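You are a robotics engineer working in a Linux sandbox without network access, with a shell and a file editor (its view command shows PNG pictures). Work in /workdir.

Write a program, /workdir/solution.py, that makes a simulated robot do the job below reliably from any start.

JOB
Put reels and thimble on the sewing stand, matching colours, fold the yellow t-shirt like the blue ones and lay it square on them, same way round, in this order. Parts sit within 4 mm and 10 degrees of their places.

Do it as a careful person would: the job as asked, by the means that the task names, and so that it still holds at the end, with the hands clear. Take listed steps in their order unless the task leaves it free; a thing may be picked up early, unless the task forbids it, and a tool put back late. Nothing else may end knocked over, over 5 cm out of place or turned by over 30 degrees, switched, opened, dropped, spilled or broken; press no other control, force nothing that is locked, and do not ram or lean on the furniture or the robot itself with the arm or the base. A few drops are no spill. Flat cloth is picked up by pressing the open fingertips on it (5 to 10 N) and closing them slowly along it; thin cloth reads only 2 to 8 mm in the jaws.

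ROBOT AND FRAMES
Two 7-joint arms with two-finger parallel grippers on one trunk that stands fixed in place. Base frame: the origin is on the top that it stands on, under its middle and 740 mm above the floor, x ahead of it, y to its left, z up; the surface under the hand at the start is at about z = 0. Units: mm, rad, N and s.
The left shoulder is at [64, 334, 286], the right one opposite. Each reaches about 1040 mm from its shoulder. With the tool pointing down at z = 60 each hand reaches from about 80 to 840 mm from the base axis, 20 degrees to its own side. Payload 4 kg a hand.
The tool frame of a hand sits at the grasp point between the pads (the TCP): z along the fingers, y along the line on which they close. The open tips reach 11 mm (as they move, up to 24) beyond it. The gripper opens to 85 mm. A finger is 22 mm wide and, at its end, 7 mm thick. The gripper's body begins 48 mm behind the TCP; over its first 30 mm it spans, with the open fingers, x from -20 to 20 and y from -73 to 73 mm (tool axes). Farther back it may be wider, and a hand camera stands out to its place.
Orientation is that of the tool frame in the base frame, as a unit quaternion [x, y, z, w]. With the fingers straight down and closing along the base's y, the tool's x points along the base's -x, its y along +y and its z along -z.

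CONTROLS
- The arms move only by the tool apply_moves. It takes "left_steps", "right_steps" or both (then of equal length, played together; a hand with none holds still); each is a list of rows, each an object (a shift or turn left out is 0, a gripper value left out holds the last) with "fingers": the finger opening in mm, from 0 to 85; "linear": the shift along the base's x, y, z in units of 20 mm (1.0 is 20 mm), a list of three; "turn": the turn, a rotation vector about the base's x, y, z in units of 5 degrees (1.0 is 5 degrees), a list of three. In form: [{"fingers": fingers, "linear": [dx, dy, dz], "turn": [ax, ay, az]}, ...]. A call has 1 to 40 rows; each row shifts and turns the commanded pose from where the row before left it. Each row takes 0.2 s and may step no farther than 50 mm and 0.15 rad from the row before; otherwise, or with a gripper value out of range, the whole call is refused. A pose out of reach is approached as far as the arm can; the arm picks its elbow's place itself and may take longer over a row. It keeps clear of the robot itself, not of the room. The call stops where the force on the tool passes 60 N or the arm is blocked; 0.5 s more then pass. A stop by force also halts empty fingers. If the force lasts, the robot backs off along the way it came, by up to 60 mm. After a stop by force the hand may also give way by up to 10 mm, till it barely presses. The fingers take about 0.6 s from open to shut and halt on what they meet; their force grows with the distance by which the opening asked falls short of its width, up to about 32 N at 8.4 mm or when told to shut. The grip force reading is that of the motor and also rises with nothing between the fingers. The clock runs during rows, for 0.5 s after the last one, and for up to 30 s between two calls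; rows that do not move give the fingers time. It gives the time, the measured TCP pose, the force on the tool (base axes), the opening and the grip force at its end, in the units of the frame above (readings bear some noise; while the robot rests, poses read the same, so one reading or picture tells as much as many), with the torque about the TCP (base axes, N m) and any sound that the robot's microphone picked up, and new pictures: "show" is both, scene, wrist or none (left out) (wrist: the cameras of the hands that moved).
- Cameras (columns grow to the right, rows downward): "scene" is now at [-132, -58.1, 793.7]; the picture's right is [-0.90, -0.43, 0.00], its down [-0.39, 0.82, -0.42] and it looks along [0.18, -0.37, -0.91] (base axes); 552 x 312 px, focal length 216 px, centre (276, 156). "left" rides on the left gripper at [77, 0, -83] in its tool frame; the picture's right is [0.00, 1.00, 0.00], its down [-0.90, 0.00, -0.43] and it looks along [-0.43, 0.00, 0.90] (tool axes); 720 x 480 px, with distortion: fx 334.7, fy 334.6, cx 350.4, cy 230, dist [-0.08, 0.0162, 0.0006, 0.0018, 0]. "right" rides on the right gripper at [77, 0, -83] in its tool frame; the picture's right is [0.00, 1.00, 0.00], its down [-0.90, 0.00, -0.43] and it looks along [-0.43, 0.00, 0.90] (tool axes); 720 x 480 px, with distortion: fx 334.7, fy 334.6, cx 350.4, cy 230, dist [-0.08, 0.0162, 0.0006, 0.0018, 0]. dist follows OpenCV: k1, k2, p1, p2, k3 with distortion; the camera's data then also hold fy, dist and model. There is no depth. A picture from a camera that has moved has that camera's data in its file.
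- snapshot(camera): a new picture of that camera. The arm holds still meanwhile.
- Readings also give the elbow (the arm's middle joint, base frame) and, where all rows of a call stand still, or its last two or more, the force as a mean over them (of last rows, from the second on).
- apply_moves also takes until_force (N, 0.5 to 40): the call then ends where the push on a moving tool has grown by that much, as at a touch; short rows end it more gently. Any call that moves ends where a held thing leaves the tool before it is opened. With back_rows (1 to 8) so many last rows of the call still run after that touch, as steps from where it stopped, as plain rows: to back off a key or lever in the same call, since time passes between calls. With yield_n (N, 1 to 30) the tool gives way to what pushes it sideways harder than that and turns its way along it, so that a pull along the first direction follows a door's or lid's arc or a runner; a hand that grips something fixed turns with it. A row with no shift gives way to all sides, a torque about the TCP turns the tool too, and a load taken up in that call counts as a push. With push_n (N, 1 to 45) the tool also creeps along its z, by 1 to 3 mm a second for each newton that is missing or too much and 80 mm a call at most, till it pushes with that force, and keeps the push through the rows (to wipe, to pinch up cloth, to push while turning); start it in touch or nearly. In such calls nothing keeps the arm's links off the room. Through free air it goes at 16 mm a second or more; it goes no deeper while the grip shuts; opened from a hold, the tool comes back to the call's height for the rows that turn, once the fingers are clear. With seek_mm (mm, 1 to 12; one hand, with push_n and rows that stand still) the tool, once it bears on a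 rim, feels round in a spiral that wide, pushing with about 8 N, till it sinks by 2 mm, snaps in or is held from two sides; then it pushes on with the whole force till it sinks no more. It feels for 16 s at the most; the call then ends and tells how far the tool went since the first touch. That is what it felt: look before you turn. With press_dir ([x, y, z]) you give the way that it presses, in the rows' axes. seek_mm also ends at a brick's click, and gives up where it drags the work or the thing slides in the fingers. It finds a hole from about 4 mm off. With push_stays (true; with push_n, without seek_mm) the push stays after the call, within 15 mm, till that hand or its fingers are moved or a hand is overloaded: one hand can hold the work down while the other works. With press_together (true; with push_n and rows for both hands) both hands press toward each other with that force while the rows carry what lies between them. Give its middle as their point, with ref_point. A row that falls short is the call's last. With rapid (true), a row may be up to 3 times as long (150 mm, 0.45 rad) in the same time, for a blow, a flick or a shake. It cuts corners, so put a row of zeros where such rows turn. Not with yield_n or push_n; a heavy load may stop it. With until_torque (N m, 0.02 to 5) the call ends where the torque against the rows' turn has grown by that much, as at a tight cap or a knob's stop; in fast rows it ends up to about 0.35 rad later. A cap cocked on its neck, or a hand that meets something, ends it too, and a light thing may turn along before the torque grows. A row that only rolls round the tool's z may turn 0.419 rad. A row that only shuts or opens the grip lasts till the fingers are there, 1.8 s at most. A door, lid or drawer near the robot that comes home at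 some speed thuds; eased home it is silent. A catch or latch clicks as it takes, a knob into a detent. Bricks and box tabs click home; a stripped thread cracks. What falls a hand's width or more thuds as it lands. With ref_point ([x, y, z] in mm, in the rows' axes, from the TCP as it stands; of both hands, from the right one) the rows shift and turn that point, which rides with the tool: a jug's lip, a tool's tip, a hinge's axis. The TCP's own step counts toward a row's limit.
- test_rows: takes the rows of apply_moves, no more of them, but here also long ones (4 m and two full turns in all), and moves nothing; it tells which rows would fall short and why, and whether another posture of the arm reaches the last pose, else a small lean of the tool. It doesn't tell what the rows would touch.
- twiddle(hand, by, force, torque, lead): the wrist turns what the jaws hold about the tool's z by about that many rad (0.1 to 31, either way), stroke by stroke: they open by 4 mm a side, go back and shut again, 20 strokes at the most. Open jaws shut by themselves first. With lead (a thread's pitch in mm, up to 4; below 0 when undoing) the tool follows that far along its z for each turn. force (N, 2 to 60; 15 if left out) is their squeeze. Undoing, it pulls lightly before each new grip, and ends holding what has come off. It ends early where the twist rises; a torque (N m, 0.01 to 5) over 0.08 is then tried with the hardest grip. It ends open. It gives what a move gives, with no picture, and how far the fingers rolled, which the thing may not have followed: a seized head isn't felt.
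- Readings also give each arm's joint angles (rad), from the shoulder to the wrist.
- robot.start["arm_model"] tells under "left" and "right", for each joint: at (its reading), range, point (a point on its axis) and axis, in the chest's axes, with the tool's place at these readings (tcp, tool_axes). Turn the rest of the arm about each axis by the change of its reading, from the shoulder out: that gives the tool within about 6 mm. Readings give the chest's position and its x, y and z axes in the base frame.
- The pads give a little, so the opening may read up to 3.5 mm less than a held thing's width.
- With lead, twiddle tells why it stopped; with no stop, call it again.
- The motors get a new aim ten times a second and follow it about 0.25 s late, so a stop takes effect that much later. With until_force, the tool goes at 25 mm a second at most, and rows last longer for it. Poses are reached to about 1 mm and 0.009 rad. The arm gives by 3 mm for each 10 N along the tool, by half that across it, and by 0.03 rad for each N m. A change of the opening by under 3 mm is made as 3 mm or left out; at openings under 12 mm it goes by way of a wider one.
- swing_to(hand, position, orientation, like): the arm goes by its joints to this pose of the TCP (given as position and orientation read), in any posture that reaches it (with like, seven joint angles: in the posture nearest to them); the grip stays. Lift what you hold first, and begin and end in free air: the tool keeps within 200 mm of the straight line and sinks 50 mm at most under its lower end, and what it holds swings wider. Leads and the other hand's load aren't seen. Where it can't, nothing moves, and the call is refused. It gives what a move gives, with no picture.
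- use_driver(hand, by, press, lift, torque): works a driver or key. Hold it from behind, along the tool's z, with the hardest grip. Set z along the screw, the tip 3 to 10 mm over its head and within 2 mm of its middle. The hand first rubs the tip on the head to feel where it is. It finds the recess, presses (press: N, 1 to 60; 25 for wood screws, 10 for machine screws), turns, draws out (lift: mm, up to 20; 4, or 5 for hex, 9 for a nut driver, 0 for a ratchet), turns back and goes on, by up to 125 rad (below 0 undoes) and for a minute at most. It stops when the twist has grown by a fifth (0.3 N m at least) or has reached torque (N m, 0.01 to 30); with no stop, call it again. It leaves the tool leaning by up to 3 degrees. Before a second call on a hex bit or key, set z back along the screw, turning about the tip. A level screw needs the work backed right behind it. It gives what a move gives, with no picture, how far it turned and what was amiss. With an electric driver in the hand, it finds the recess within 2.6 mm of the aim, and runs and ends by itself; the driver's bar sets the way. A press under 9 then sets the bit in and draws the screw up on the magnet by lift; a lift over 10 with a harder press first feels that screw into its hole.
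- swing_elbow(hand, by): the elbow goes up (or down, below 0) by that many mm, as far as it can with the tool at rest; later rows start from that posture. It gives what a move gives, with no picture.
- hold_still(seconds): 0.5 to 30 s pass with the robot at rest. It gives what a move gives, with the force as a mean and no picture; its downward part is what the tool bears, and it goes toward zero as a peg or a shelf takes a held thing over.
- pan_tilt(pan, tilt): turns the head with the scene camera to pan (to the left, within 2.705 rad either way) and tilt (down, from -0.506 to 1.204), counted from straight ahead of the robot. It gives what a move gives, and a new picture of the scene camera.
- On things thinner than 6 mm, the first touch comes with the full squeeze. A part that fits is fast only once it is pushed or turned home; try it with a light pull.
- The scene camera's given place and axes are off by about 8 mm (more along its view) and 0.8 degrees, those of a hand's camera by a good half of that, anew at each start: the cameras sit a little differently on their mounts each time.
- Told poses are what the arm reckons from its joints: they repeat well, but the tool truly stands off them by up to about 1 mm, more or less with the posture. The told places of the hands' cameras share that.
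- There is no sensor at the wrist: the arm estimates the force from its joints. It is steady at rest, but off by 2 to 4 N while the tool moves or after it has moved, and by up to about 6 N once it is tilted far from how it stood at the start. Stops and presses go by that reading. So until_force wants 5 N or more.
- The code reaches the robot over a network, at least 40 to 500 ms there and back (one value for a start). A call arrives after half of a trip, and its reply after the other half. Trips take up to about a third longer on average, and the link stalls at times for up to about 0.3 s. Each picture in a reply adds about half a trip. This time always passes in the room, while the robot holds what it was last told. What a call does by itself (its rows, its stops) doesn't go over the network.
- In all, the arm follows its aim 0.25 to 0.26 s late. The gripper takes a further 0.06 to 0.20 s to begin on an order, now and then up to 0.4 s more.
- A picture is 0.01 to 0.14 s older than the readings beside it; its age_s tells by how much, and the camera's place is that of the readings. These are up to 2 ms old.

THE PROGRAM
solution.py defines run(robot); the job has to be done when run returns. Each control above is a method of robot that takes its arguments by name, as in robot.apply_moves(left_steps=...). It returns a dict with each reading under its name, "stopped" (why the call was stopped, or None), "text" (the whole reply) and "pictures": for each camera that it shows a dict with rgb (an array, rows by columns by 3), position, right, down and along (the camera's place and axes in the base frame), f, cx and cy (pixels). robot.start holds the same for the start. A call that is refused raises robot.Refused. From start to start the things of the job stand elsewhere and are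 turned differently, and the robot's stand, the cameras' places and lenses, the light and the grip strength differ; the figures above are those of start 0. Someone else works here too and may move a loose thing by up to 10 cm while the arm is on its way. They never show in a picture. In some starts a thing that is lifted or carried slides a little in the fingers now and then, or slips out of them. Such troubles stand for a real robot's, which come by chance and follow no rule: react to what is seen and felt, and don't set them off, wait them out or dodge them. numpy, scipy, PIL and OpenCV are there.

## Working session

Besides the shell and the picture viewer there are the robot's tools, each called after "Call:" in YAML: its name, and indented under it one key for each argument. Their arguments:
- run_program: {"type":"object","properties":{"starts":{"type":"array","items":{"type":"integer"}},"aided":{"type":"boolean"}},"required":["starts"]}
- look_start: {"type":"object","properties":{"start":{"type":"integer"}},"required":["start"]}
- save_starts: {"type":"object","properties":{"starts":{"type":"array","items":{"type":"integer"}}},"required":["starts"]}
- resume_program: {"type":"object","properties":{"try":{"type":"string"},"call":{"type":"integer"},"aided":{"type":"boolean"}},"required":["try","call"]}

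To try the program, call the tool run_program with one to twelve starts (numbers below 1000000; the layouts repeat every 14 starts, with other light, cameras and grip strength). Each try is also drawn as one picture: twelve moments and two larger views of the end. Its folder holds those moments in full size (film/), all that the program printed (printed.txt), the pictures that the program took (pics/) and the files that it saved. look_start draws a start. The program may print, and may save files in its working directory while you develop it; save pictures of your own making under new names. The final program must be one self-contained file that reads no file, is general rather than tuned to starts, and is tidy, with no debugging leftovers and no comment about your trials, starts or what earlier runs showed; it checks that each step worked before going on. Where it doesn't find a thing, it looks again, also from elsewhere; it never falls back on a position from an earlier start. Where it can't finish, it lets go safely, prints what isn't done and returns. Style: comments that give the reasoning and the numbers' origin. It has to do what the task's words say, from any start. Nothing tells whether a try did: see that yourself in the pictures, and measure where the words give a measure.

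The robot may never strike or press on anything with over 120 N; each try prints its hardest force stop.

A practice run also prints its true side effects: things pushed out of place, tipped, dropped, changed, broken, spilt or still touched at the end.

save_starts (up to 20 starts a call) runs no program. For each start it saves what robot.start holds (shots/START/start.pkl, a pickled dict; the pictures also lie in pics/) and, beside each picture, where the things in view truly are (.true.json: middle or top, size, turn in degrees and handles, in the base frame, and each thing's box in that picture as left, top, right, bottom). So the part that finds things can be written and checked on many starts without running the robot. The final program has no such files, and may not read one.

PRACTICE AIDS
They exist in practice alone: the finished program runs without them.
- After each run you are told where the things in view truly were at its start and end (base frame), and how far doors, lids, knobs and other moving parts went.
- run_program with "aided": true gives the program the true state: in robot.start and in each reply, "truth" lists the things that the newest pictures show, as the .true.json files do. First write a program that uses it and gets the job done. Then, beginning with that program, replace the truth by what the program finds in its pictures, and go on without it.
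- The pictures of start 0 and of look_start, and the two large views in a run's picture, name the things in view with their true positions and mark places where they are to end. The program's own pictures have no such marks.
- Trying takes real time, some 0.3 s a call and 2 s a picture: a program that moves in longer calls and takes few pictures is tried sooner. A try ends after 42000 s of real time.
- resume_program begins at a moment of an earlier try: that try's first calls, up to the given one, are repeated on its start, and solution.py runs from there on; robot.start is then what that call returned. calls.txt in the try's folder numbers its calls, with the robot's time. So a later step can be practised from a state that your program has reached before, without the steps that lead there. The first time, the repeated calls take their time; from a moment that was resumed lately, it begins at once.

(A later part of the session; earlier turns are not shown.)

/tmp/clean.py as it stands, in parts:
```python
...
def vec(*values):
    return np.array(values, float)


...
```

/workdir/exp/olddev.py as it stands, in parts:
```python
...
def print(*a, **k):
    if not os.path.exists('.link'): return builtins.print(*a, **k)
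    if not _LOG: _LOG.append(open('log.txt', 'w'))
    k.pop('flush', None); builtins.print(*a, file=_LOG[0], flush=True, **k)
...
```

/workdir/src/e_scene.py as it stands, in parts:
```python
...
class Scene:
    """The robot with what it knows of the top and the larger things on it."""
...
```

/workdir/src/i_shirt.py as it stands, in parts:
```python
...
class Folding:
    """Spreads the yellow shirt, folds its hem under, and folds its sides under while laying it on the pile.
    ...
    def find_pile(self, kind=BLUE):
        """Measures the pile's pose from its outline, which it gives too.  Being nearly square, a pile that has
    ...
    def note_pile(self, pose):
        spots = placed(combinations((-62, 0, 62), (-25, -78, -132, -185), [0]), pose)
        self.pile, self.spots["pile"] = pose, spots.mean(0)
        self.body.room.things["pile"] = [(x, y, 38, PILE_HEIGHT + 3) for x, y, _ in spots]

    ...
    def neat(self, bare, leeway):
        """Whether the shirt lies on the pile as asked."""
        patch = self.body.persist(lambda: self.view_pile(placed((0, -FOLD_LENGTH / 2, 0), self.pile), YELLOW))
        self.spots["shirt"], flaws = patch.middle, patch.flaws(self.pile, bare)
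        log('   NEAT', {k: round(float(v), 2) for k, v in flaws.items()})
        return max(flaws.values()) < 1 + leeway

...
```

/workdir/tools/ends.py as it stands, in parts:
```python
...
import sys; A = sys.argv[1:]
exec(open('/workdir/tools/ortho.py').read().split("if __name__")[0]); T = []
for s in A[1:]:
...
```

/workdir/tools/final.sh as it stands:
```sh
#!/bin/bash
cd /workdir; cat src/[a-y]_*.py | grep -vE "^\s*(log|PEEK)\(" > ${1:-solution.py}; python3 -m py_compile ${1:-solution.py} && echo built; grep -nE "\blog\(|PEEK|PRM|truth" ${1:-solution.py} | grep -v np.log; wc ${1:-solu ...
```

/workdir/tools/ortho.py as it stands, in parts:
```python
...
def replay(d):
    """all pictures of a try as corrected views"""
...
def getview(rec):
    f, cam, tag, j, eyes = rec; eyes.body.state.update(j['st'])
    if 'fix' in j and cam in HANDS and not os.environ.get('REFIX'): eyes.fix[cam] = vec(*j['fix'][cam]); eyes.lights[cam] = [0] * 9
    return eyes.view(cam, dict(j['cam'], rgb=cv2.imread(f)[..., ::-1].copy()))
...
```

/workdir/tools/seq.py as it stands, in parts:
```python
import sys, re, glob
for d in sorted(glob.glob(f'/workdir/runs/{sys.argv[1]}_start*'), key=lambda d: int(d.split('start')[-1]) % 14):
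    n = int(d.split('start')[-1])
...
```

```bash
cd /workdir; cat tools/ortho.py; cat tools/lib.py; grep -n -B6 "STAGE finish" runs/030_start1036/log.txt | cut -c1-160
```

```text
"""ortho.py run tags [starts] : rows = tries, columns = stages, top-down views"""
exec(open('/workdir/tools/lib.py').read())
class Rb:
    def __init__(s, st): s.start = dict(st, arm_model=ARM_MODEL); s.start['chest position'] = [0, 0, 285.7]
def replay(d):
    """all pictures of a try as corrected views"""
    out = []; eyes = None
    for f in sorted(glob.glob(d + '/v*.png')):
        j = json.load(open(f[:-4] + '.json')); _, cam, tag = os.path.basename(f)[:-4].split('_', 2)
        if eyes is None:
            eyes = Eyes.__new__(Eyes); eyes.body = Body(Rb(j['st'])); eyes.lights = {h: [] for h in HANDS}; eyes.leaflet = np.zeros((0, 3)); eyes.fix = {h: np.zeros(6) for h in HANDS}
        out.append((f, cam, tag, j, eyes))
    return out
def getview(rec):
    f, cam, tag, j, eyes = rec; eyes.body.state.update(j['st'])
    if 'fix' in j and cam in HANDS and not os.environ.get('REFIX'): eyes.fix[cam] = vec(*j['fix'][cam]); eyes.lights[cam] = [0] * 9
    return eyes.view(cam, dict(j['cam'], rgb=cv2.imread(f)[..., ::-1].copy()))
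def groups(d, tags=None):
    G = []
    for r in replay(d):
        if r[1] == 'scene' or (tags and r[2] not in tags): continue
        if G and G[-1][-1][2] == r[2] and r[3]['call'] - G[-1][-1][3]['call'] <= 3: G[-1].append(r)
        else: G.append([r])
    return G
def picture(views, mid, half, cell, z=4):
    W = []
    for v in views:
        w = copy(v); w.colour = v.rgb * (130 / np.median(v.rgb[np.abs(v.colour).max(2) < .1], 0)).astype(np.float32); W.append(w)
    p = Plan(W, mid, half, cell, z); return p, np.uint8(np.clip(p.colour, 0, 255)).copy()
def zoom(v, c, parts=(), half=60, k=2, label=''):
    uv = np.int32(np.clip(v.project(c), half, vec(720, 480) - half)); im = np.uint8(np.clip((v.rgb / np.percentile(v.rgb, 90)) ** .8 * 170, 0, 255))[uv[1] - half:uv[1] + half, uv[0] - half:uv[0] + half]
    im = cv2.resize(im, None, fx=k, fy=k, interpolation=cv2.INTER_CUBIC)
    for p in parts:
        for q in ((v.project(part_edges(v, p.name, p.centre[None], p.axis[None])).reshape(-1, 2) - uv + half + .5) * k).astype(int):
            if (q >= 0).all() and (q < len(im)).all(): im[q[1], q[0]] = (0, 255, 255)
    return text(im, label)
if __name__ == '__main__':
    run, tags = sys.argv[1], sys.argv[2].split(','); cell = float(os.environ.get('CELL', 2.2)); rows = []
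    ds = [f'/workdir/runs/{run}_start{s}' for s in sys.argv[3:]] or sorted(glob.glob(f'/workdir/runs/{run}_start*'), key=lambda d: int(d.split('start')[1]))
    for d in ds:
        row = []
        for g in groups(d, tags):
            t = g[-1][3]['truth'].get('yellow t-shirt'); V = [getview(r) for r in g]
            p = Plan(V, np.mean([v.ground(vec(350, 200)) for v in V], 0), 450, 6); m = p.patch(p.kinds == YELLOW); mid = (p.points[m].min(0) + p.points[m].max(0)) / 2 if m.any() else p.points.mean((0, 1))
            p, im = picture(V, mid, vec(*eval(os.environ.get('HALF', '250,270'))), cell, 50 if g[0][2] == 'end' else 4)
            im = im[::-1].copy()
            if t and not os.environ.get('PLAIN'):
                for k, c in zip('0123N', t['own_corners'] + [t['neck']]):
                    u = p.cells(vec(*c)); text(im, k, (u[0] - 4, len(im) - u[1] + 4), (255, 120, 255))
            row.append(text(im, f"{d.split('start')[1]} {g[0][2]} #{g[0][3]['call']}"))
        rows.append(row)
    if os.environ.get('COLS'): grid(sum(rows, []), int(os.environ['COLS']))
    else:
        n = max(map(len, rows)); grid(sum([r + [r[0] * 0] * (n - len(r)) for r in rows if r], []), n)
import glob, sys
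for _f in sorted(glob.glob('/workdir/src/[a-z]_*.py')): exec(compile(open(_f).read(), _f, 'exec'))
def load(f):
    """picture saved by Spy -> View, json"""
    f = f.rsplit('.', 1)[0]; j = json.load(open(f + '.json')); pic = dict(j['cam'], rgb=cv2.imread(f + '.png')[..., ::-1].copy())
    return View(pic), j
def tool(st, h): return vec(*st[h + '_position']), Rot.from_quat(st[h + '_orientation']).as_matrix()
def grid(T, cols, out='/workdir/pics/m.png'):
    H = max(t.shape[0] for t in T); W = max(t.shape[1] for t in T)
    T = [np.pad(np.uint8(np.clip(t, 0, 255)), ((0, H - t.shape[0] + 2), (0, W - t.shape[1] + 2), (0, 0))) for t in T]
    while len(T) % cols: T.append(T[0] * 0)
    cv2.imwrite(out, np.vstack([np.hstack(T[i:i + cols]) for i in range(0, len(T), cols)])[..., ::-1])
def text(im, s, p=(3, 13), c=(255, 255, 255)):
    p = tuple(int(a) for a in p); cv2.putText(im, s, p, 0, 0.42, (0, 0, 0), 3); cv2.putText(im, s, p, 0, 0.42, c, 1); return im
253-#172 pic v048_right_halve
254-#172 pic v049_left_halve
255-   HALVED 0.77 207.0 3.0 0.044 24.0
256-#173 look_from 7 t461 +2.7 r3 l:[282,18,367] w85.2 F[-1.6,-0.5,-0.8] q[1.4,0.2,0.3,1.5,0.2,1.6,-1.9]  
257-#173 pic v050_left_look_from
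258-   PILE [218.6  97.8  68.3] 0.58
259:   STAGE finish 3350
--
543-#348 pic v093_right_halve
544-#348 pic v094_left_halve
545-   HALVED 0.75 215.0 4.0 0.036 16.5
546-#349 look_from 7 t1051 +2.9 r3 l:[282,18,367] w84.7 F[-1.9,-0.5,-0.5] q[1.7,0.3,0.7,1.5,0.1,1.6,-1.8]  
547-#349 pic v095_left_look_from
548-   PILE [218.5  98.5  67.7] 0.59
549:   STAGE finish 9097
```

```bash
cd /workdir; cat > tools/neatchk.py <<'E'
__name__='x'; exec(open('/workdir/tools/ortho.py').read())
_l = log; OUT=[]
def log(*a): OUT.append(a)
for d in sorted(glob.glob(f'/workdir/runs/{sys.argv[1]}_start*')):
    R = [r for r in replay(d) if r[1] != 'scene']; L = open(d + '/log.txt').read().split('\n')
    byname = {os.path.basename(r[0])[:-4]: r for r in R}
    last = None; bare = None
    for i, l in enumerate(L):
        if ' pic ' in l and 'scene' not in l: last = byname[l.split(' pic ')[1].strip()]
        if 'STAGE finish' in l: barerec = last; bare = None
        if ' pic ' in l and l.strip().endswith('_end'):
            F = Folding.__new__(Folding); F.body = last[4].body; F.scene = Scene.__new__(Scene); F.spots = {}
            F.note_pile(vec(*last[3]['pile'])); p0 = F.pile.copy()
            F.scene.look_at = lambda *a, **k: getview(barerec)
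            try: bare = F.find_pile()
            except Trouble as e: print(d[-4:], 'TROUBLE', e); continue
            F.scene.look_at = lambda *a, **k: getview(last); OUT.clear()
            r = F.neat(bare, 0.05)
            print(d[-4:], last[3]['call'], np.round((F.pile - p0) * (1, 1, 57.3), 1), r, list(OUT[-1][1].values()))
E
python3 tools/neatchk.py 030
```

```text
1036 190 [ 0.7  1.1 -0.7] False [0.43, 0.39, 1.4, -0.31, 0.47, 0.0]
1036 364 [ 0.3  0.4 -0.1] True [0.38, 0.29, 0.91, -0.15, 0.54, 0.0]
1036 382 [ 0.3  0.4 -0.1] True [0.47, 0.18, 0.79, 0.1, 0.58, 0.0]
1037 170 [-0.7 -1.6  1.4] True [0.17, 0.29, 0.29, 0.14, 0.47, 0.0]
1037 187 [-0.7 -1.6  1.4] True [0.16, 0.18, 0.34, 0.09, 0.44, 0.0]
1038 291 [-0.2  0.3 -0.1] False [0.46, 0.36, 1.46, -0.09, 0.72, 0.0]
1040 249 [-0.4  0.2 -0.1] True [0.36, 0.38, 0.45, -0.16, 0.4, 0.0]
1040 338 [-0.1  0.2  0.1] True [0.19, 0.17, 0.88, -0.28, 0.43, 0.0]
1041 202 [-1.  -3.6  1.6] True [0.47, 0.36, 0.33, 0.1, 0.41, 0.0]
1041 217 [-1.  -3.6  1.6] True [0.54, 0.62, 0.26, 0.14, 0.41, 0.0]
1043 154 [-0.1 -1.4 -1.1] False [0.09, 0.21, 1.12, -0.16, 0.38, 0.0]
1043 170 [-0.1 -1.4 -1.1] True [0.2, 0.21, 0.92, -0.15, 0.35, 0.0]
1044 247 [ 0.9  1.  -1.1] True [0.67, 0.36, 0.63, -0.06, 0.41, 0.0]
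1044 278 [ 0.9  1.  -1.1] True [0.62, 0.37, 0.54, 0.15, 0.38, 0.0]
1046 411 [0.4 0.  0.5] False [0.54, 0.18, 1.45, -0.36, 0.42, 0.0]
1047 287 [-0.9 -1.9  1.1] True [0.32, 0.52, 0.41, -0.21, 0.43, 0.0]
1047 308 [-0.9 -1.9  1.1] True [0.35, 0.19, 0.41, -0.17, 0.5, 0.0]
1048 152 [ 0.1 -0.4  0.3] True [0.45, 0.13, 0.94, -0.18, 0.41, 0.0]
1048 167 [ 0.1 -0.4  0.3] True [0.61, 0.31, 0.95, -0.08, 0.42, 0.0]
1049 184 [ 0.4  0.5 -0.3] True [0.31, 0.42, 0.37, -0.19, 0.41, 0.0]
1049 199 [ 0.4  0.5 -0.3] True [0.28, 0.18, 0.38, -0.22, 0.44, 0.0]
1057 158 [-1.1  1.5  2. ] True [0.39, 0.16, 0.69, 0.01, 0.48, 0.0]
1057 175 [-1.1  1.5  2. ] True [0.45, 0.39, 0.48, 0.04, 0.41, 0.0]
```

```bash
cd /workdir; tools/final.sh; cp -r src old/src_031; cp solution.py old/solution_031.py; grep -nE "SPY|_dev|open\(|import " solution.py
```

```text
built
563:        # Colours are kept as log(R/G), log(G/B) and log brightness, each taken
  2203  15455 119627 solution.py
11:from collections import namedtuple
12:from contextlib import suppress
13:from copy import copy
15:import cv2
16:import numpy as np
17:from scipy import ndimage
18:from scipy.optimize import least_squares, linear_sum_assignment
19:from scipy.spatial import cKDTree
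20:from scipy.spatial.transform import Rotation as Rot
```

Call:
run_program:
  starts: [1064,1065,1066,1067,1068,1069,1070,1071,1072,1073,1074,1075]

```text
start 1064: the program ran to its end; ended at 695 s after 241 calls; force stops 0; side effects: none; picture: runs/031_start1064/film.png
truly, at the start (base frame, mm): sewing stand middle [76.0, -673.0, 31.0], turned 161.0 degrees; green thread reel middle [327.0, -704.0, 19.0], turned -4.0 degrees; blue thread reel middle [381.0, -575.0, 19.0], turned -59.0 degrees; red thread reel middle [173.0, -440.0, 19.0], turned -121.0 degrees; white thread reel middle [402.0, -435.0, 19.0], turned -100.0 degrees; brass thimble middle [328.0, -450.0, 12.0], turned 49.0 degrees; yellow t-shirt middle [205.0, -246.0, 33.0], its own corners (two of the hem, then the upper outer ends) [[183.0, -308.0, 2.0], [208.0, -286.0, 1.0], [206.0, -171.0, 1.0], [209.0, -329.0, 1.0]], the middle of its top edge [159.0, -279.0, 30.0], 21% lying open; leaflet middle [-140.0, -614.0, 133.0], turned 87.0 degrees; folded blue t-shirt middle [307.0, 64.0, 31.0], turned 69.0 degrees; folded blue t-shirt middle [312.0, 68.0, 10.0], turned 66.0 degrees
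truly, at the end (base frame, mm): sewing stand middle [77.0, -673.0, 31.0], turned 161.0 degrees; green thread reel middle [39.0, -691.0, 35.0], turned -49.0 degrees; blue thread reel middle [96.0, -711.0, 35.0], turned -104.0 degrees; red thread reel middle [115.0, -653.0, 35.0], turned -158.0 degrees; white thread reel middle [58.0, -634.0, 35.0], turned -166.0 degrees; brass thimble middle [77.0, -673.0, 56.0], turned 171.0 degrees; yellow t-shirt middle [320.0, 57.0, 52.0], its own corners (two of the hem, then the upper outer ends) [[221.0, 101.0, 47.0], [242.0, 135.0, 43.0], [293.0, 31.0, 43.0], [324.0, 85.0, 54.0]], the middle of its top edge [223.0, 90.0, 57.0], 29% lying open; leaflet middle [-140.0, -614.0, 133.0], turned 87.0 degrees; folded blue t-shirt middle [307.0, 64.0, 31.0], turned 69.0 degrees; folded blue t-shirt middle [312.0, 68.0, 10.0], turned 66.0 degrees

start 1065: the program ran to its end; ended at 808 s after 299 calls; force stops 0; side effects: none; picture: runs/031_start1065/film.png
truly, at the start (base frame, mm): sewing stand middle [282.0, -581.0, 31.0], turned -64.0 degrees; green thread reel middle [447.0, -422.0, 19.0], turned 62.0 degrees; blue thread reel middle [315.0, -786.0, 19.0], turned 93.0 degrees; red thread reel middle [443.0, -778.0, 19.0], turned 87.0 degrees; white thread reel middle [356.0, -715.0, 19.0], turned -21.0 degrees; brass thimble middle [479.0, -621.0, 12.0], turned 67.0 degrees; yellow t-shirt middle [345.0, -308.0, 33.0], its own corners (two of the hem, then the upper outer ends) [[338.0, -374.0, 2.0], [358.0, -347.0, 1.0], [330.0, -235.0, 1.0], [368.0, -388.0, 1.0]], the middle of its top edge [308.0, -351.0, 30.0], 21% lying open; leaflet middle [-79.0, -657.0, 133.0], turned 88.0 degrees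; folded blue t-shirt middle [317.0, 47.0, 31.0], turned 82.0 degrees; folded blue t-shirt middle [319.0, 61.0, 10.0], turned 80.0 degrees
truly, at the end (base frame, mm): sewing stand middle [283.0, -582.0, 31.0], turned -64.0 degrees; green thread reel middle [323.0, -596.0, 35.0], turned 38.0 degrees; blue thread reel middle [298.0, -541.0, 35.0], turned 90.0 degrees; red thread reel middle [243.0, -568.0, 35.0], turned 87.0 degrees; white thread reel middle [270.0, -622.0, 35.0], turned -22.0 degrees; brass thimble middle [283.0, -582.0, 56.0], turned 67.0 degrees; yellow t-shirt middle [334.0, 44.0, 54.0], its own corners (two of the hem, then the upper outer ends) [[239.0, 30.0, 46.0], [245.0, 71.0, 43.0], [304.0, -2.0, 43.0], [335.0, 68.0, 58.0]], the middle of its top edge [217.0, 63.0, 43.0], 27% lying open; folded blue t-shirt middle [317.0, 47.0, 31.0], turned 82.0 degrees; leaflet middle [-79.0, -657.0, 133.0], turned 88.0 degrees; folded blue t-shirt middle [319.0, 61.0, 10.0], turned 80.0 degrees

start 1066: the program ran to its end; ended at 1389 s after 388 calls; force stops 0; side effects: sew thimble on the floor; picture: runs/031_start1066/film.png
truly, at the start (base frame, mm): sewing stand middle [153.0, -624.0, 31.0], turned 89.0 degrees; green thread reel middle [257.0, -412.0, 19.0], turned -67.0 degrees; blue thread reel middle [310.0, -438.0, 19.0], turned -79.0 degrees; red thread reel middle [265.0, -666.0, 19.0], turned 176.0 degrees; white thread reel middle [407.0, -468.0, 19.0], turned -24.0 degrees; brass thimble middle [314.0, -604.0, 12.0], turned 59.0 degrees; yellow t-shirt middle [270.0, -225.0, 33.0], its own corners (two of the hem, then the upper outer ends) [[281.0, -291.0, 2.0], [293.0, -260.0, 1.0], [236.0, -159.0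, 1.0], [314.0, -296.0, 1.0]], the middle of its top edge [246.0, -276.0, 30.0], 21% lying open; leaflet middle [-61.0, -624.0, 133.0], turned 98.0 degrees; folded blue t-shirt middle [282.0, 69.0, 31.0], turned 105.0 degrees; folded blue t-shirt middle [279.0, 71.0, 10.0], turned 102.0 degrees
truly, at the end (base frame, mm): sewing stand middle [153.0, -624.0, 31.0], turned 89.0 degrees; green thread reel middle [124.0, -593.0, 35.0], turned -114.0 degrees; blue thread reel middle [122.0, -654.0, 35.0], turned -147.0 degrees; red thread reel middle [182.0, -656.0, 35.0], turned 179.0 degrees; white thread reel middle [184.0, -594.0, 35.0], turned -92.0 degrees; yellow t-shirt middle [289.0, 74.0, 55.0], its own corners (two of the hem, then the upper outer ends) [[208.0, 16.0, 43.0], [206.0, 53.0, 43.0], [267.0, 66.0, 43.0], [261.0, 101.0, 66.0]], the middle of its top edge [183.0, 45.0, 45.0], 27% lying open; folded blue t-shirt middle [282.0, 69.0, 31.0], turned 105.0 degrees; folded blue t-shirt middle [279.0, 71.0, 10.0], turned 102.0 degrees; leaflet middle [-61.0, -624.0, 133.0], turned 98.0 degrees
Not on the stand: thimble

start 1067: the program ran to its end; ended at 815 s after 250 calls; force stops 0; side effects: none; picture: runs/031_start1067/film.png
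truly, at the start (base frame, mm): sewing stand middle [186.0, -593.0, 31.0], turned 161.0 degrees; green thread reel middle [411.0, -551.0, 19.0], turned -38.0 degrees; blue thread reel middle [420.0, -492.0, 19.0], turned -7.0 degrees; red thread reel middle [402.0, -640.0, 19.0], turned 117.0 degrees; white thread reel middle [457.0, -701.0, 19.0], turned -160.0 degrees; brass thimble middle [238.0, -359.0, 12.0], turned 71.0 degrees; yellow t-shirt middle [249.0, -243.0, 33.0], its own corners (two of the hem, then the upper outer ends) [[267.0, -307.0, 2.0], [275.0, -275.0, 1.0], [208.0, -181.0, 1.0], [300.0, -309.0, 1.0]], the middle of its top edge [230.0, -296.0, 30.0], 21% lying open; folded blue t-shirt middle [231.0, -18.0, 31.0], turned 84.0 degrees; folded blue t-shirt middle [234.0, -4.0, 10.0], turned 81.0 degrees
truly, at the end (base frame, mm): sewing stand middle [186.0, -593.0, 31.0], turned 161.0 degrees; green thread reel middle [147.0, -611.0, 35.0], turned -82.0 degrees; blue thread reel middle [204.0, -631.0, 35.0], turned -45.0 degrees; red thread reel middle [225.0, -575.0, 35.0], turned 114.0 degrees; white thread reel middle [167.0, -554.0, 35.0], turned -180.0 degrees; brass thimble middle [186.0, -594.0, 56.0], turned -175.0 degrees; yellow t-shirt middle [241.0, -22.0, 52.0], its own corners (two of the hem, then the upper outer ends) [[144.0, -28.0, 43.0], [134.0, 24.0, 43.0], [220.0, -52.0, 51.0], [225.0, 31.0, 43.0]], the middle of its top edge [137.0, -8.0, 53.0], 28% lying open; leaflet middle [-73.0, -654.0, 133.0], turned 88.0 degrees

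start 1068: the program ran to its end; ended at 529 s after 181 calls; force stops 0; side effects: none; picture: runs/031_start1068/film.png
truly, at the start (base frame, mm): sewing stand middle [263.0, -586.0, 31.0], turned 39.0 degrees; green thread reel middle [429.0, -780.0, 19.0], turned -75.0 degrees; blue thread reel middle [463.0, -573.0, 19.0], turned -153.0 degrees; red thread reel middle [416.0, -445.0, 19.0], turned -2.0 degrees; white thread reel middle [403.0, -691.0, 19.0], turned 153.0 degrees; brass thimble middle [469.0, -623.0, 12.0], turned -167.0 degrees; yellow t-shirt middle [242.0, -334.0, 33.0], its own corners (two of the hem, then the upper outer ends) [[264.0, -397.0, 2.0], [270.0, -364.0, 1.0], [197.0, -274.0, 1.0], [297.0, -396.0, 1.0]], the middle of its top edge [227.0, -388.0, 30.0], 21% lying open; leaflet middle [-39.0, -626.0, 133.0], turned 82.0 degrees; folded blue t-shirt middle [256.0, -22.0, 31.0], turned 75.0 degrees; folded blue t-shirt middle [260.0, -13.0, 10.0], turned 73.0 degrees
truly, at the end (base frame, mm): sewing stand middle [264.0, -587.0, 31.0], turned 39.0 degrees; green thread reel middle [269.0, -545.0, 35.0], turned -69.0 degrees; blue thread reel middle [221.0, -583.0, 35.0], turned -157.0 degrees; red thread reel middle [258.0, -630.0, 35.0], turned -44.0 degrees; white thread reel middle [306.0, -592.0, 35.0], turned 158.0 degrees; brass thimble middle [264.0, -587.0, 56.0], turned -165.0 degrees; yellow t-shirt middle [278.0, -30.0, 54.0], its own corners (two of the hem, then the upper outer ends) [[234.0, 33.0, 48.0], [209.0, 28.0, 45.0], [257.0, -52.0, 52.0], [255.0, 53.0, 43.0]], the middle of its top edge [157.0, -6.0, 44.0], 27% lying open; leaflet middle [-39.0, -626.0, 133.0], turned 82.0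 degrees

start 1069: the program ran to its end; ended at 1554 s after 506 calls; force stops 0; side effects: none; picture: runs/031_start1069/film.png
truly, at the start (base frame, mm): sewing stand middle [53.0, -158.0, 31.0], turned -50.0 degrees; green thread reel middle [209.0, -147.0, 19.0], turned -60.0 degrees; blue thread reel middle [330.0, -49.0, 19.0], turned 27.0 degrees; red thread reel middle [212.0, -241.0, 19.0], turned -175.0 degrees; white thread reel middle [293.0, -303.0, 19.0], turned 9.0 degrees; brass thimble middle [144.0, -7.0, 12.0], turned 124.0 degrees; yellow t-shirt middle [219.0, 161.0, 33.0], its own corners (two of the hem, then the upper outer ends) [[214.0, 95.0, 2.0], [233.0, 122.0, 1.0], [202.0, 234.0, 1.0], [245.0, 82.0, 1.0]], the middle of its top edge [184.0, 117.0, 30.0], 21% lying open
truly, at the end (base frame, mm): sewing stand middle [54.0, -157.0, 31.0], turned -50.0 degrees; green thread reel middle [96.0, -161.0, 35.0], turned -59.0 degrees; blue thread reel middle [57.0, -115.0, 35.0], turned -22.0 degrees; red thread reel middle [11.0, -154.0, 35.0], turned 180.0 degrees; white thread reel middle [50.0, -201.0, 35.0], turned -133.0 degrees; brass thimble middle [54.0, -158.0, 56.0], turned 80.0 degrees; yellow t-shirt middle [225.0, 576.0, 54.0], its own corners (two of the hem, then the upper outer ends) [[149.0, 567.0, 51.0], [144.0, 585.0, 43.0], [209.0, 548.0, 43.0], [212.0, 586.0, 51.0]], the middle of its top edge [108.0, 554.0, 43.0], 29% lying open; leaflet middle [-222.0, -188.0, 133.0], turned 84.0 degrees; folded blue t-shirt middle [203.0, 574.0, 10.0], turned 97.0 degrees

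start 1070: the program ran to its end; ended at 1103 s after 334 calls; force stops 0; side effects: none; picture: runs/031_start1070/film.png
truly, at the start (base frame, mm): sewing stand middle [286.0, -639.0, 31.0], turned -7.0 degrees; green thread reel middle [304.0, -800.0, 19.0], turned 168.0 degrees; blue thread reel middle [405.0, -803.0, 19.0], turned 98.0 degrees; red thread reel middle [408.0, -597.0, 19.0], turned 83.0 degrees; white thread reel middle [456.0, -529.0, 19.0], turned -166.0 degrees; brass thimble middle [423.0, -656.0, 12.0], turned 15.0 degrees; yellow t-shirt middle [310.0, -330.0, 33.0], its own corners (two of the hem, then the upper outer ends) [[323.0, -395.0, 2.0], [333.0, -363.0, 1.0], [273.0, -265.0, 1.0], [356.0, -399.0, 1.0]], the middle of its top edge [287.0, -382.0, 30.0], 21% lying open; leaflet middle [-24.0, -612.0, 133.0], turned 81.0 degrees; folded blue t-shirt middle [247.0, 104.0, 31.0], turned 57.0 degrees; folded blue t-shirt middle [255.0, 106.0, 10.0], turned 55.0 degrees
truly, at the end (base frame, mm): sewing stand middle [288.0, -639.0, 31.0], turned -7.0 degrees; green thread reel middle [322.0, -611.0, 35.0], turned -169.0 degrees; blue thread reel middle [261.0, -604.0, 35.0], turned 99.0 degrees; red thread reel middle [255.0, -666.0, 35.0], turned 37.0 degrees; white thread reel middle [316.0, -672.0, 35.0], turned 172.0 degrees; brass thimble middle [288.0, -639.0, 56.0], turned -2.0 degrees; yellow t-shirt middle [254.0, 99.0, 54.0], its own corners (two of the hem, then the upper outer ends) [[186.0, 171.0, 48.0], [202.0, 211.0, 43.0], [226.0, 80.0, 43.0], [257.0, 138.0, 58.0]], the middle of its top edge [160.0, 148.0, 55.0], 28% lying open; leaflet middle [-24.0, -612.0, 133.0], turned 81.0 degrees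; folded blue t-shirt middle [247.0, 104.0, 31.0], turned 57.0 degrees; folded blue t-shirt middle [255.0, 106.0, 10.0], turned 55.0 degrees

start 1071: the program ran to its end; ended at 894 s after 285 calls; force stops 2, the hardest at 64 N; side effects: none; picture: runs/031_start1071/film.png
truly, at the start (base frame, mm): sewing stand middle [204.0, 707.0, 31.0], turned 178.0 degrees; green thread reel middle [201.0, 473.0, 19.0], turned -126.0 degrees; blue thread reel middle [68.0, 632.0, 19.0], turned -85.0 degrees; red thread reel middle [151.0, 578.0, 19.0], turned -63.0 degrees; white thread reel middle [90.0, 708.0, 19.0], turned -43.0 degrees; brass thimble middle [-30.0, 475.0, 12.0], turned 154.0 degrees; yellow t-shirt middle [145.0, 168.0, 33.0], its own corners (two of the hem, then the upper outer ends) [[158.0, 233.0, 2.0], [136.0, 208.0, 1.0], [154.0, 93.0, 1.0], [129.0, 249.0, 1.0]], the middle of its top edge [185.0, 207.0, 30.0], 21% lying open; folded blue t-shirt middle [242.0, -75.0, 31.0], turned -76.0 degrees; folded blue t-shirt middle [244.0, -77.0, 10.0], turned -79.0 degrees
truly, at the end (base frame, mm): sewing stand middle [203.0, 712.0, 31.0], turned 178.0 degrees; green thread reel middle [171.0, 682.0, 35.0], turned -104.0 degrees; blue thread reel middle [232.0, 680.0, 35.0], turned -81.0 degrees; red thread reel middle [235.0, 741.0, 35.0], turned -63.0 degrees; white thread reel middle [173.0, 743.0, 35.0], turned -65.0 degrees; brass thimble middle [203.0, 713.0, 56.0], turned 58.0 degrees; yellow t-shirt middle [223.0, -76.0, 53.0], its own corners (two of the hem, then the upper outer ends) [[312.0, -55.0, 43.0], [317.0, -95.0, 43.0], [243.0, -43.0, 43.0], [226.0, -98.0, 55.0]], the middle of its top edge [333.0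, -37.0, 55.0], 28% lying open; leaflet middle [467.0, 591.0, 133.0], turned -96.0 degrees; folded blue t-shirt middle [238.0, -83.0, 31.0], turned -76.0 degrees; folded blue t-shirt middle [241.0, -80.0, 10.0], turned -74.0 degrees

start 1072: the program ran to its end; ended at 554 s after 193 calls; force stops 0; side effects: none; picture: runs/031_start1072/film.png
truly, at the start (base frame, mm): sewing stand middle [43.0, -689.0, 31.0], turned 105.0 degrees; green thread reel middle [279.0, -743.0, 19.0], turned -140.0 degrees; blue thread reel middle [247.0, -568.0, 19.0], turned 169.0 degrees; red thread reel middle [344.0, -604.0, 19.0], turned 172.0 degrees; white thread reel middle [298.0, -667.0, 19.0], turned -40.0 degrees; brass thimble middle [391.0, -542.0, 12.0], turned -123.0 degrees; yellow t-shirt middle [231.0, -303.0, 33.0], its own corners (two of the hem, then the upper outer ends) [[247.0, -367.0, 2.0], [256.0, -335.0, 1.0], [191.0, -240.0, 1.0], [280.0, -370.0, 1.0]], the middle of its top edge [211.0, -356.0, 30.0], 21% lying open; leaflet middle [-184.0, -598.0, 133.0], turned 88.0 degrees; folded blue t-shirt middle [221.0, 66.0, 31.0], turned 76.0 degrees; folded blue t-shirt middle [225.0, 75.0, 10.0], turned 73.0 degrees
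truly, at the end (base frame, mm): sewing stand middle [43.0, -689.0, 31.0], turned 105.0 degrees; green thread reel middle [6.0, -667.0, 35.0], turned -157.0 degrees; blue thread reel middle [21.0, -727.0, 35.0], turned 122.0 degrees; red thread reel middle [81.0, -711.0, 35.0], turned 126.0 degrees; white thread reel middle [66.0, -652.0, 35.0], turned -85.0 degrees; brass thimble middle [44.0, -689.0, 56.0], turned 169.0 degrees; yellow t-shirt middle [230.0, 65.0, 53.0], its own corners (two of the hem, then the upper outer ends) [[147.0, 91.0, 45.0], [166.0, 127.0, 43.0], [218.0, 57.0, 57.0], [204.0, 138.0, 43.0]], the middle of its top edge [121.0, 82.0, 47.0], 27% lying open; leaflet middle [-184.0, -598.0, 133.0], turned 88.0 degrees; folded blue t-shirt middle [221.0, 66.0, 31.0], turned 76.0 degrees; folded blue t-shirt middle [225.0, 75.0, 10.0], turned 73.0 degrees

start 1073: the program ran to its end; ended at 592 s after 181 calls; force stops 0; side effects: none; picture: runs/031_start1073/film.png
truly, at the start (base frame, mm): sewing stand middle [122.0, -562.0, 31.0], turned 94.0 degrees; green thread reel middle [297.0, -531.0, 19.0], turned 175.0 degrees; blue thread reel middle [355.0, -482.0, 19.0], turned 116.0 degrees; red thread reel middle [406.0, -682.0, 19.0], turned 169.0 degrees; white thread reel middle [397.0, -800.0, 19.0], turned 21.0 degrees; brass thimble middle [485.0, -548.0, 12.0], turned -42.0 degrees; yellow t-shirt middle [354.0, -326.0, 33.0], its own corners (two of the hem, then the upper outer ends) [[364.0, -392.0, 2.0], [376.0, -361.0, 1.0], [321.0, -259.0, 1.0], [397.0, -397.0, 1.0]], the middle of its top edge [329.0, -377.0, 31.0], 21% lying open; leaflet middle [-81.0, -668.0, 133.0], turned 90.0 degrees;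 folded blue t-shirt middle [330.0, -2.0, 31.0], turned 69.0 degrees; folded blue t-shirt middle [336.0, 1.0, 10.0], turned 66.0 degrees
truly, at the end (base frame, mm): sewing stand middle [124.0, -562.0, 31.0], turned 95.0 degrees; green thread reel middle [92.0, -535.0, 35.0], turned 130.0 degrees; blue thread reel middle [97.0, -595.0, 35.0], turned 67.0 degrees; red thread reel middle [158.0, -589.0, 35.0], turned 146.0 degrees; white thread reel middle [151.0, -529.0, 35.0], turned -45.0 degrees; brass thimble middle [124.0, -561.0, 56.0], turned -89.0 degrees; yellow t-shirt middle [348.0, 4.0, 53.0], its own corners (two of the hem, then the upper outer ends) [[283.0, 75.0, 43.0], [284.0, 97.0, 43.0], [339.0, -17.0, 51.0], [342.0, 91.0, 43.0]], the middle of its top edge [236.0, 29.0, 55.0], 27% lying open; leaflet middle [-81.0, -668.0, 133.0], turned 90.0 degrees; folded blue t-shirt middle [330.0, -2.0, 31.0], turned 69.0 degrees; folded blue t-shirt middle [336.0, 1.0, 10.0], turned 66.0 degrees

start 1074: the program ran to its end; ended at 769 s after 242 calls; force stops 0; side effects: none; picture: runs/031_start1074/film.png
truly, at the start (base frame, mm): sewing stand middle [0.0, -161.0, 31.0], turned -16.0 degrees; green thread reel middle [281.0, -194.0, 19.0], turned -172.0 degrees; blue thread reel middle [221.0, -69.0, 19.0], turned -158.0 degrees; red thread reel middle [326.0, -99.0, 19.0], turned 149.0 degrees; white thread reel middle [199.0, -220.0, 19.0], turned 93.0 degrees; brass thimble middle [241.0, -116.0, 12.0], turned -89.0 degrees; yellow t-shirt middle [201.0, 144.0, 33.0], its own corners (two of the hem, then the upper outer ends) [[221.0, 81.0, 2.0], [228.0, 114.0, 1.0], [157.0, 205.0, 1.0], [254.0, 81.0, 1.0]],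 the middle of its top edge [184.0, 90.0, 30.0], 21% lying open
truly, at the end (base frame, mm): sewing stand middle [0.0, -161.0, 31.0], turned -16.0 degrees; green thread reel middle [38.0, -140.0, 35.0], turned 157.0 degrees; blue thread reel middle [-20.0, -123.0, 35.0], turned 180.0 degrees; red thread reel middle [-37.0, -182.0, 35.0], turned 126.0 degrees; white thread reel middle [20.0, -200.0, 35.0], turned 24.0 degrees; brass thimble middle [1.0, -161.0, 56.0], turned -111.0 degrees; yellow t-shirt middle [99.0, 572.0, 52.0], its own corners (two of the hem, then the upper outer ends) [[17.0, 565.0, 43.0], [25.0, 620.0, 43.0], [49.0, 569.0, 50.0], [82.0, 604.0, 43.0]], the middle of its top edge [-19.0, 594.0, 43.0], 31% lying open; leaflet middle [-229.0, -164.0, 133.0], turned 94.0 degrees; folded blue t-shirt middle [81.0, 568.0, 31.0], turned 75.0 degrees; folded blue t-shirt middle [90.0, 570.0, 10.0], turned 77.0 degrees

start 1075: the program ran to its end; ended at 782 s after 246 calls; force stops 0; side effects: none; picture: runs/031_start1075/film.png
truly, at the start (base frame, mm): sewing stand middle [48.0, -580.0, 31.0], turned 123.0 degrees; green thread reel middle [203.0, -631.0, 19.0], turned 12.0 degrees; blue thread reel middle [342.0, -648.0, 19.0], turned -122.0 degrees; red thread reel middle [292.0, -544.0, 19.0], turned 81.0 degrees; white thread reel middle [325.0, -398.0, 19.0], turned 80.0 degrees; brass thimble middle [268.0, -712.0, 12.0], turned -122.0 degrees; yellow t-shirt middle [142.0, -153.0, 33.0], its own corners (two of the hem, then the upper outer ends) [[130.0, -218.0, 2.0], [151.0, -193.0, 1.0], [133.0, -79.0, 1.0], [158.0, -234.0, 1.0]], the middle of its top edge [102.0, -192.0, 31.0], 20% lying open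; leaflet middle [-221.0, -606.0, 133.0], turned 89.0 degrees
truly, at the end (base frame, mm): sewing stand middle [52.0, -583.0, 31.0], turned 122.0 degrees; green thread reel middle [10.0, -573.0, 35.0], turned -33.0 degrees; blue thread reel middle [43.0, -624.0, 35.0], turned -157.0 degrees; red thread reel middle [94.0, -593.0, 35.0], turned 35.0 degrees; white thread reel middle [61.0, -541.0, 35.0], turned 13.0 degrees; brass thimble middle [51.0, -583.0, 56.0], turned -156.0 degrees; yellow t-shirt middle [212.0, 98.0, 53.0], its own corners (two of the hem, then the upper outer ends) [[108.0, 130.0, 43.0], [125.0, 151.0, 46.0], [195.0, 78.0, 52.0], [184.0, 172.0, 43.0]], the middle of its top edge [100.0, 76.0, 53.0], 27% lying open; leaflet middle [-221.0, -606.0, 133.0], turned 89.0 degrees; folded blue t-shirt middle [200.0, 92.0, 31.0], turned 95.0 degrees
```

```bash
cd /workdir; ls runs/031_start1066 runs/031_start1066/film; ls runs/031_start1066/pics | grep png | tr '\n' ' '; cat runs/031_start1066/printed.txt; head -120 runs/031_start1066/calls.txt | tr '\n' ';' | cut -c1-4000; python3 -c "
from PIL import Image; print(Image.open('runs/031_start1066/film.png').size)"
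```

```text
runs/031_start1066:
calls.txt
film
film.png
pics
printed.txt
solution.py

runs/031_start1066/film:
00_0s.png
01_42s.png
02_79s.png
03_133s.png
04_194s.png
05_316s.png
06_454s.png
07_661s.png
08_782s.png
09_973s.png
10_1160s.png
11_1389s.png
000_left.png 000_right.png 000_scene.png 001_scene.png 002_scene.png 003_scene.png 007_left.png 007_right.png 009_left.png 009_right.png 011_left.png 011_right.png 012_right.png 014_right.png 015_right.png 023_right.png 031_right.png 039_right.png 047_right.png 055_right.png 063_right.png 071_right.png 078_right.png 088_right.png 089_right.png 092_right.png 093_right.png 097_right.png 100_right.png 107_right.png 110_right.png 112_right.png 113_left.png 113_right.png 115_left.png 115_right.png 116_right.png 120_right.png 123_right.png 125_right.png 126_right.png 131_right.png 137_right.png 141_left.png 141_right.png 142_left.png 142_right.png 143_right.png 145_right.png 147_right.png 149_right.png 151_right.png 156_right.png 163_right.png 167_left.png 167_right.png 168_left.png 168_right.png 171_right.png 173_right.png 177_right.png 179_right.png 180_right.png 187_right.png 193_right.png 195_left.png 195_right.png 196_left.png 196_right.png 197_right.png 199_right.png 200_right.png 203_right.png 205_right.png 210_right.png 216_right.png 220_left.png 220_right.png 221_left.png 221_right.png 222_right.png 223_right.png 224_right.png 227_right.png 228_right.png 232_right.png 235_right.png 236_left.png 240_left.png 240_right.png 249_left.png 249_right.png 254_left.png 254_right.png 264_left.png 264_right.png 265_left.png 265_right.png 276_left.png 276_right.png 294_left.png 294_right.png 303_left.png 303_right.png 304_left.png 320_left.png 335_left.png 336_right.png 340_left.png 340_right.png 342_left.png 342_right.png 343_left.png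 345_left.png 346_left.png 349_left.png 350_left.png 352_left.png 353_right.png 354_left.png 354_right.png 356_left.png 356_right.png 357_left.png 359_left.png 360_right.png 362_right.png 366_left.png 368_left.png 369_right.png 371_left.png 371_right.png 372_left.png 372_right.png 373_right.png 375_right.png 378_left.png 380_left.png 381_left.png 382_left.png 383_right.png 387_left.png 387_right.png 388_left.png 388_right.png 389_left.png 391_left.png 393_right.png 395_right.png 397_left.png 400_left.png 401_right.png 403_left.png 403_right.png 404_left.png 404_right.png 406_left.png 408_left.png 409_left.png 411_left.png 412_left.png 415_left.png 416_right.png 417_left.png 417_right.png 419_left.png 419_right.png 420_left.png 421_left.png 422_right.png 424_right.png 429_left.png 431_left.png 432_right.png 433_left.png 433_right.png 435_left.png 435_right.png 436_right.png 438_right.png 441_left.png 444_left.png 445_left.png 446_left.png 447_right.png Not on the stand: thimble
1 1.5 s pan_tilt;2 4.3 s pan_tilt;3 6.3 s pan_tilt;4 9.1 s apply_moves;5 11.5 s apply_moves;6 13.8 s apply_moves;7 15.8 s swing_elbow;8 18.6 s apply_moves;9 21.8 s apply_moves;10 27.1 s apply_moves;11 29.7 s apply_moves;12 36.5 s apply_moves;13 37.5 s apply_moves;14 40.2 s apply_moves;15 42.0 s apply_moves;16 44.0 s apply_moves;17 45.1 s apply_moves;18 45.3 s snapshot;19 46.8 s apply_moves;20 47.7 s apply_moves;21 50.7 s apply_moves;22 52.2 s apply_moves;23 53.6 s apply_moves;24 61.5 s apply_moves;25 62.5 s apply_moves;26 65.1 s apply_moves;27 66.4 s apply_moves;28 67.6 s apply_moves;29 70.9 s apply_moves;30 71.1 s snapshot;31 73.3 s apply_moves;32 74.9 s apply_moves;33 77.8 s apply_moves;34 79.2 s apply_moves;35 80.7 s apply_moves;36 86.3 s apply_moves;37 87.2 s apply_moves;38 89.7 s apply_moves;39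 91.0 s apply_moves;40 92.2 s apply_moves;41 95.8 s apply_moves;42 95.9 s snapshot;43 98.3 s apply_moves;44 99.2 s apply_moves;45 102.0 s apply_moves;46 103.7 s apply_moves;47 105.2 s apply_moves;48 111.2 s apply_moves;49 112.2 s apply_moves;50 114.7 s apply_moves;51 116.0 s apply_moves;52 117.2 s apply_moves;53 120.0 s apply_moves;54 120.2 s snapshot;55 121.6 s apply_moves;56 122.5 s apply_moves;57 125.3 s apply_moves;58 126.8 s apply_moves;59 128.4 s apply_moves;60 133.5 s apply_moves;61 134.5 s apply_moves;62 137.0 s apply_moves;63 138.3 s apply_moves;64 139.7 s apply_moves;65 141.2 s apply_moves;66 142.5 s apply_moves;67 143.6 s apply_moves;68 146.7 s apply_moves;69 148.4 s apply_moves;70 151.2 s apply_moves;71 153.3 s apply_moves;72 155.6 s apply_moves;73 158.4 s apply_moves;74 160.7 s apply_moves;75 162.9 s apply_moves;76 166.4 s apply_moves;77 169.1 s apply_moves;78 171.6 s apply_moves;79 172.6 s apply_moves;80 175.2 s apply_moves;81 176.3 s apply_moves;82 177.6 s apply_moves;83 179.2 s apply_moves;84 181.2 s apply_moves;85 183.0 s swing_elbow;86 184.5 s apply_moves;87 187.3 s apply_moves;88 189.5 s apply_moves;89 194.3 s apply_moves;90 197.5 s apply_moves;91 203.6 s apply_moves;92 206.2 s apply_moves;93 207.5 s swing_elbow;94 210.5 s apply_moves;95 218.0 s swing_elbow;96 220.7 s apply_moves;97 223.3 s apply_moves;98 225.6 s apply_moves;99 233.9 s apply_moves;100 237.1 s apply_moves;101 239.6 s apply_moves;102 242.1 s apply_moves;103 244.6 s apply_moves;104 251.3 s swing_elbow;105 254.0 s apply_moves;106 256.7 s apply_moves;107 259.4 s apply_moves;108 262.0 s apply_moves;109 264.0 s swing_elbow;110 267.4 s apply_moves;111 270.0 s apply_moves;112 273.2 s apply_moves;113 278.5 s apply_moves;114 281.2 s apply_moves;115 283.5 s apply_moves;116 293.5 s apply_moves;117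 296.2 s apply_moves;118 298.5 s apply_moves;119 307.7 s apply_moves;120 311.0 s apply_moves;
(1280, 1000)
```

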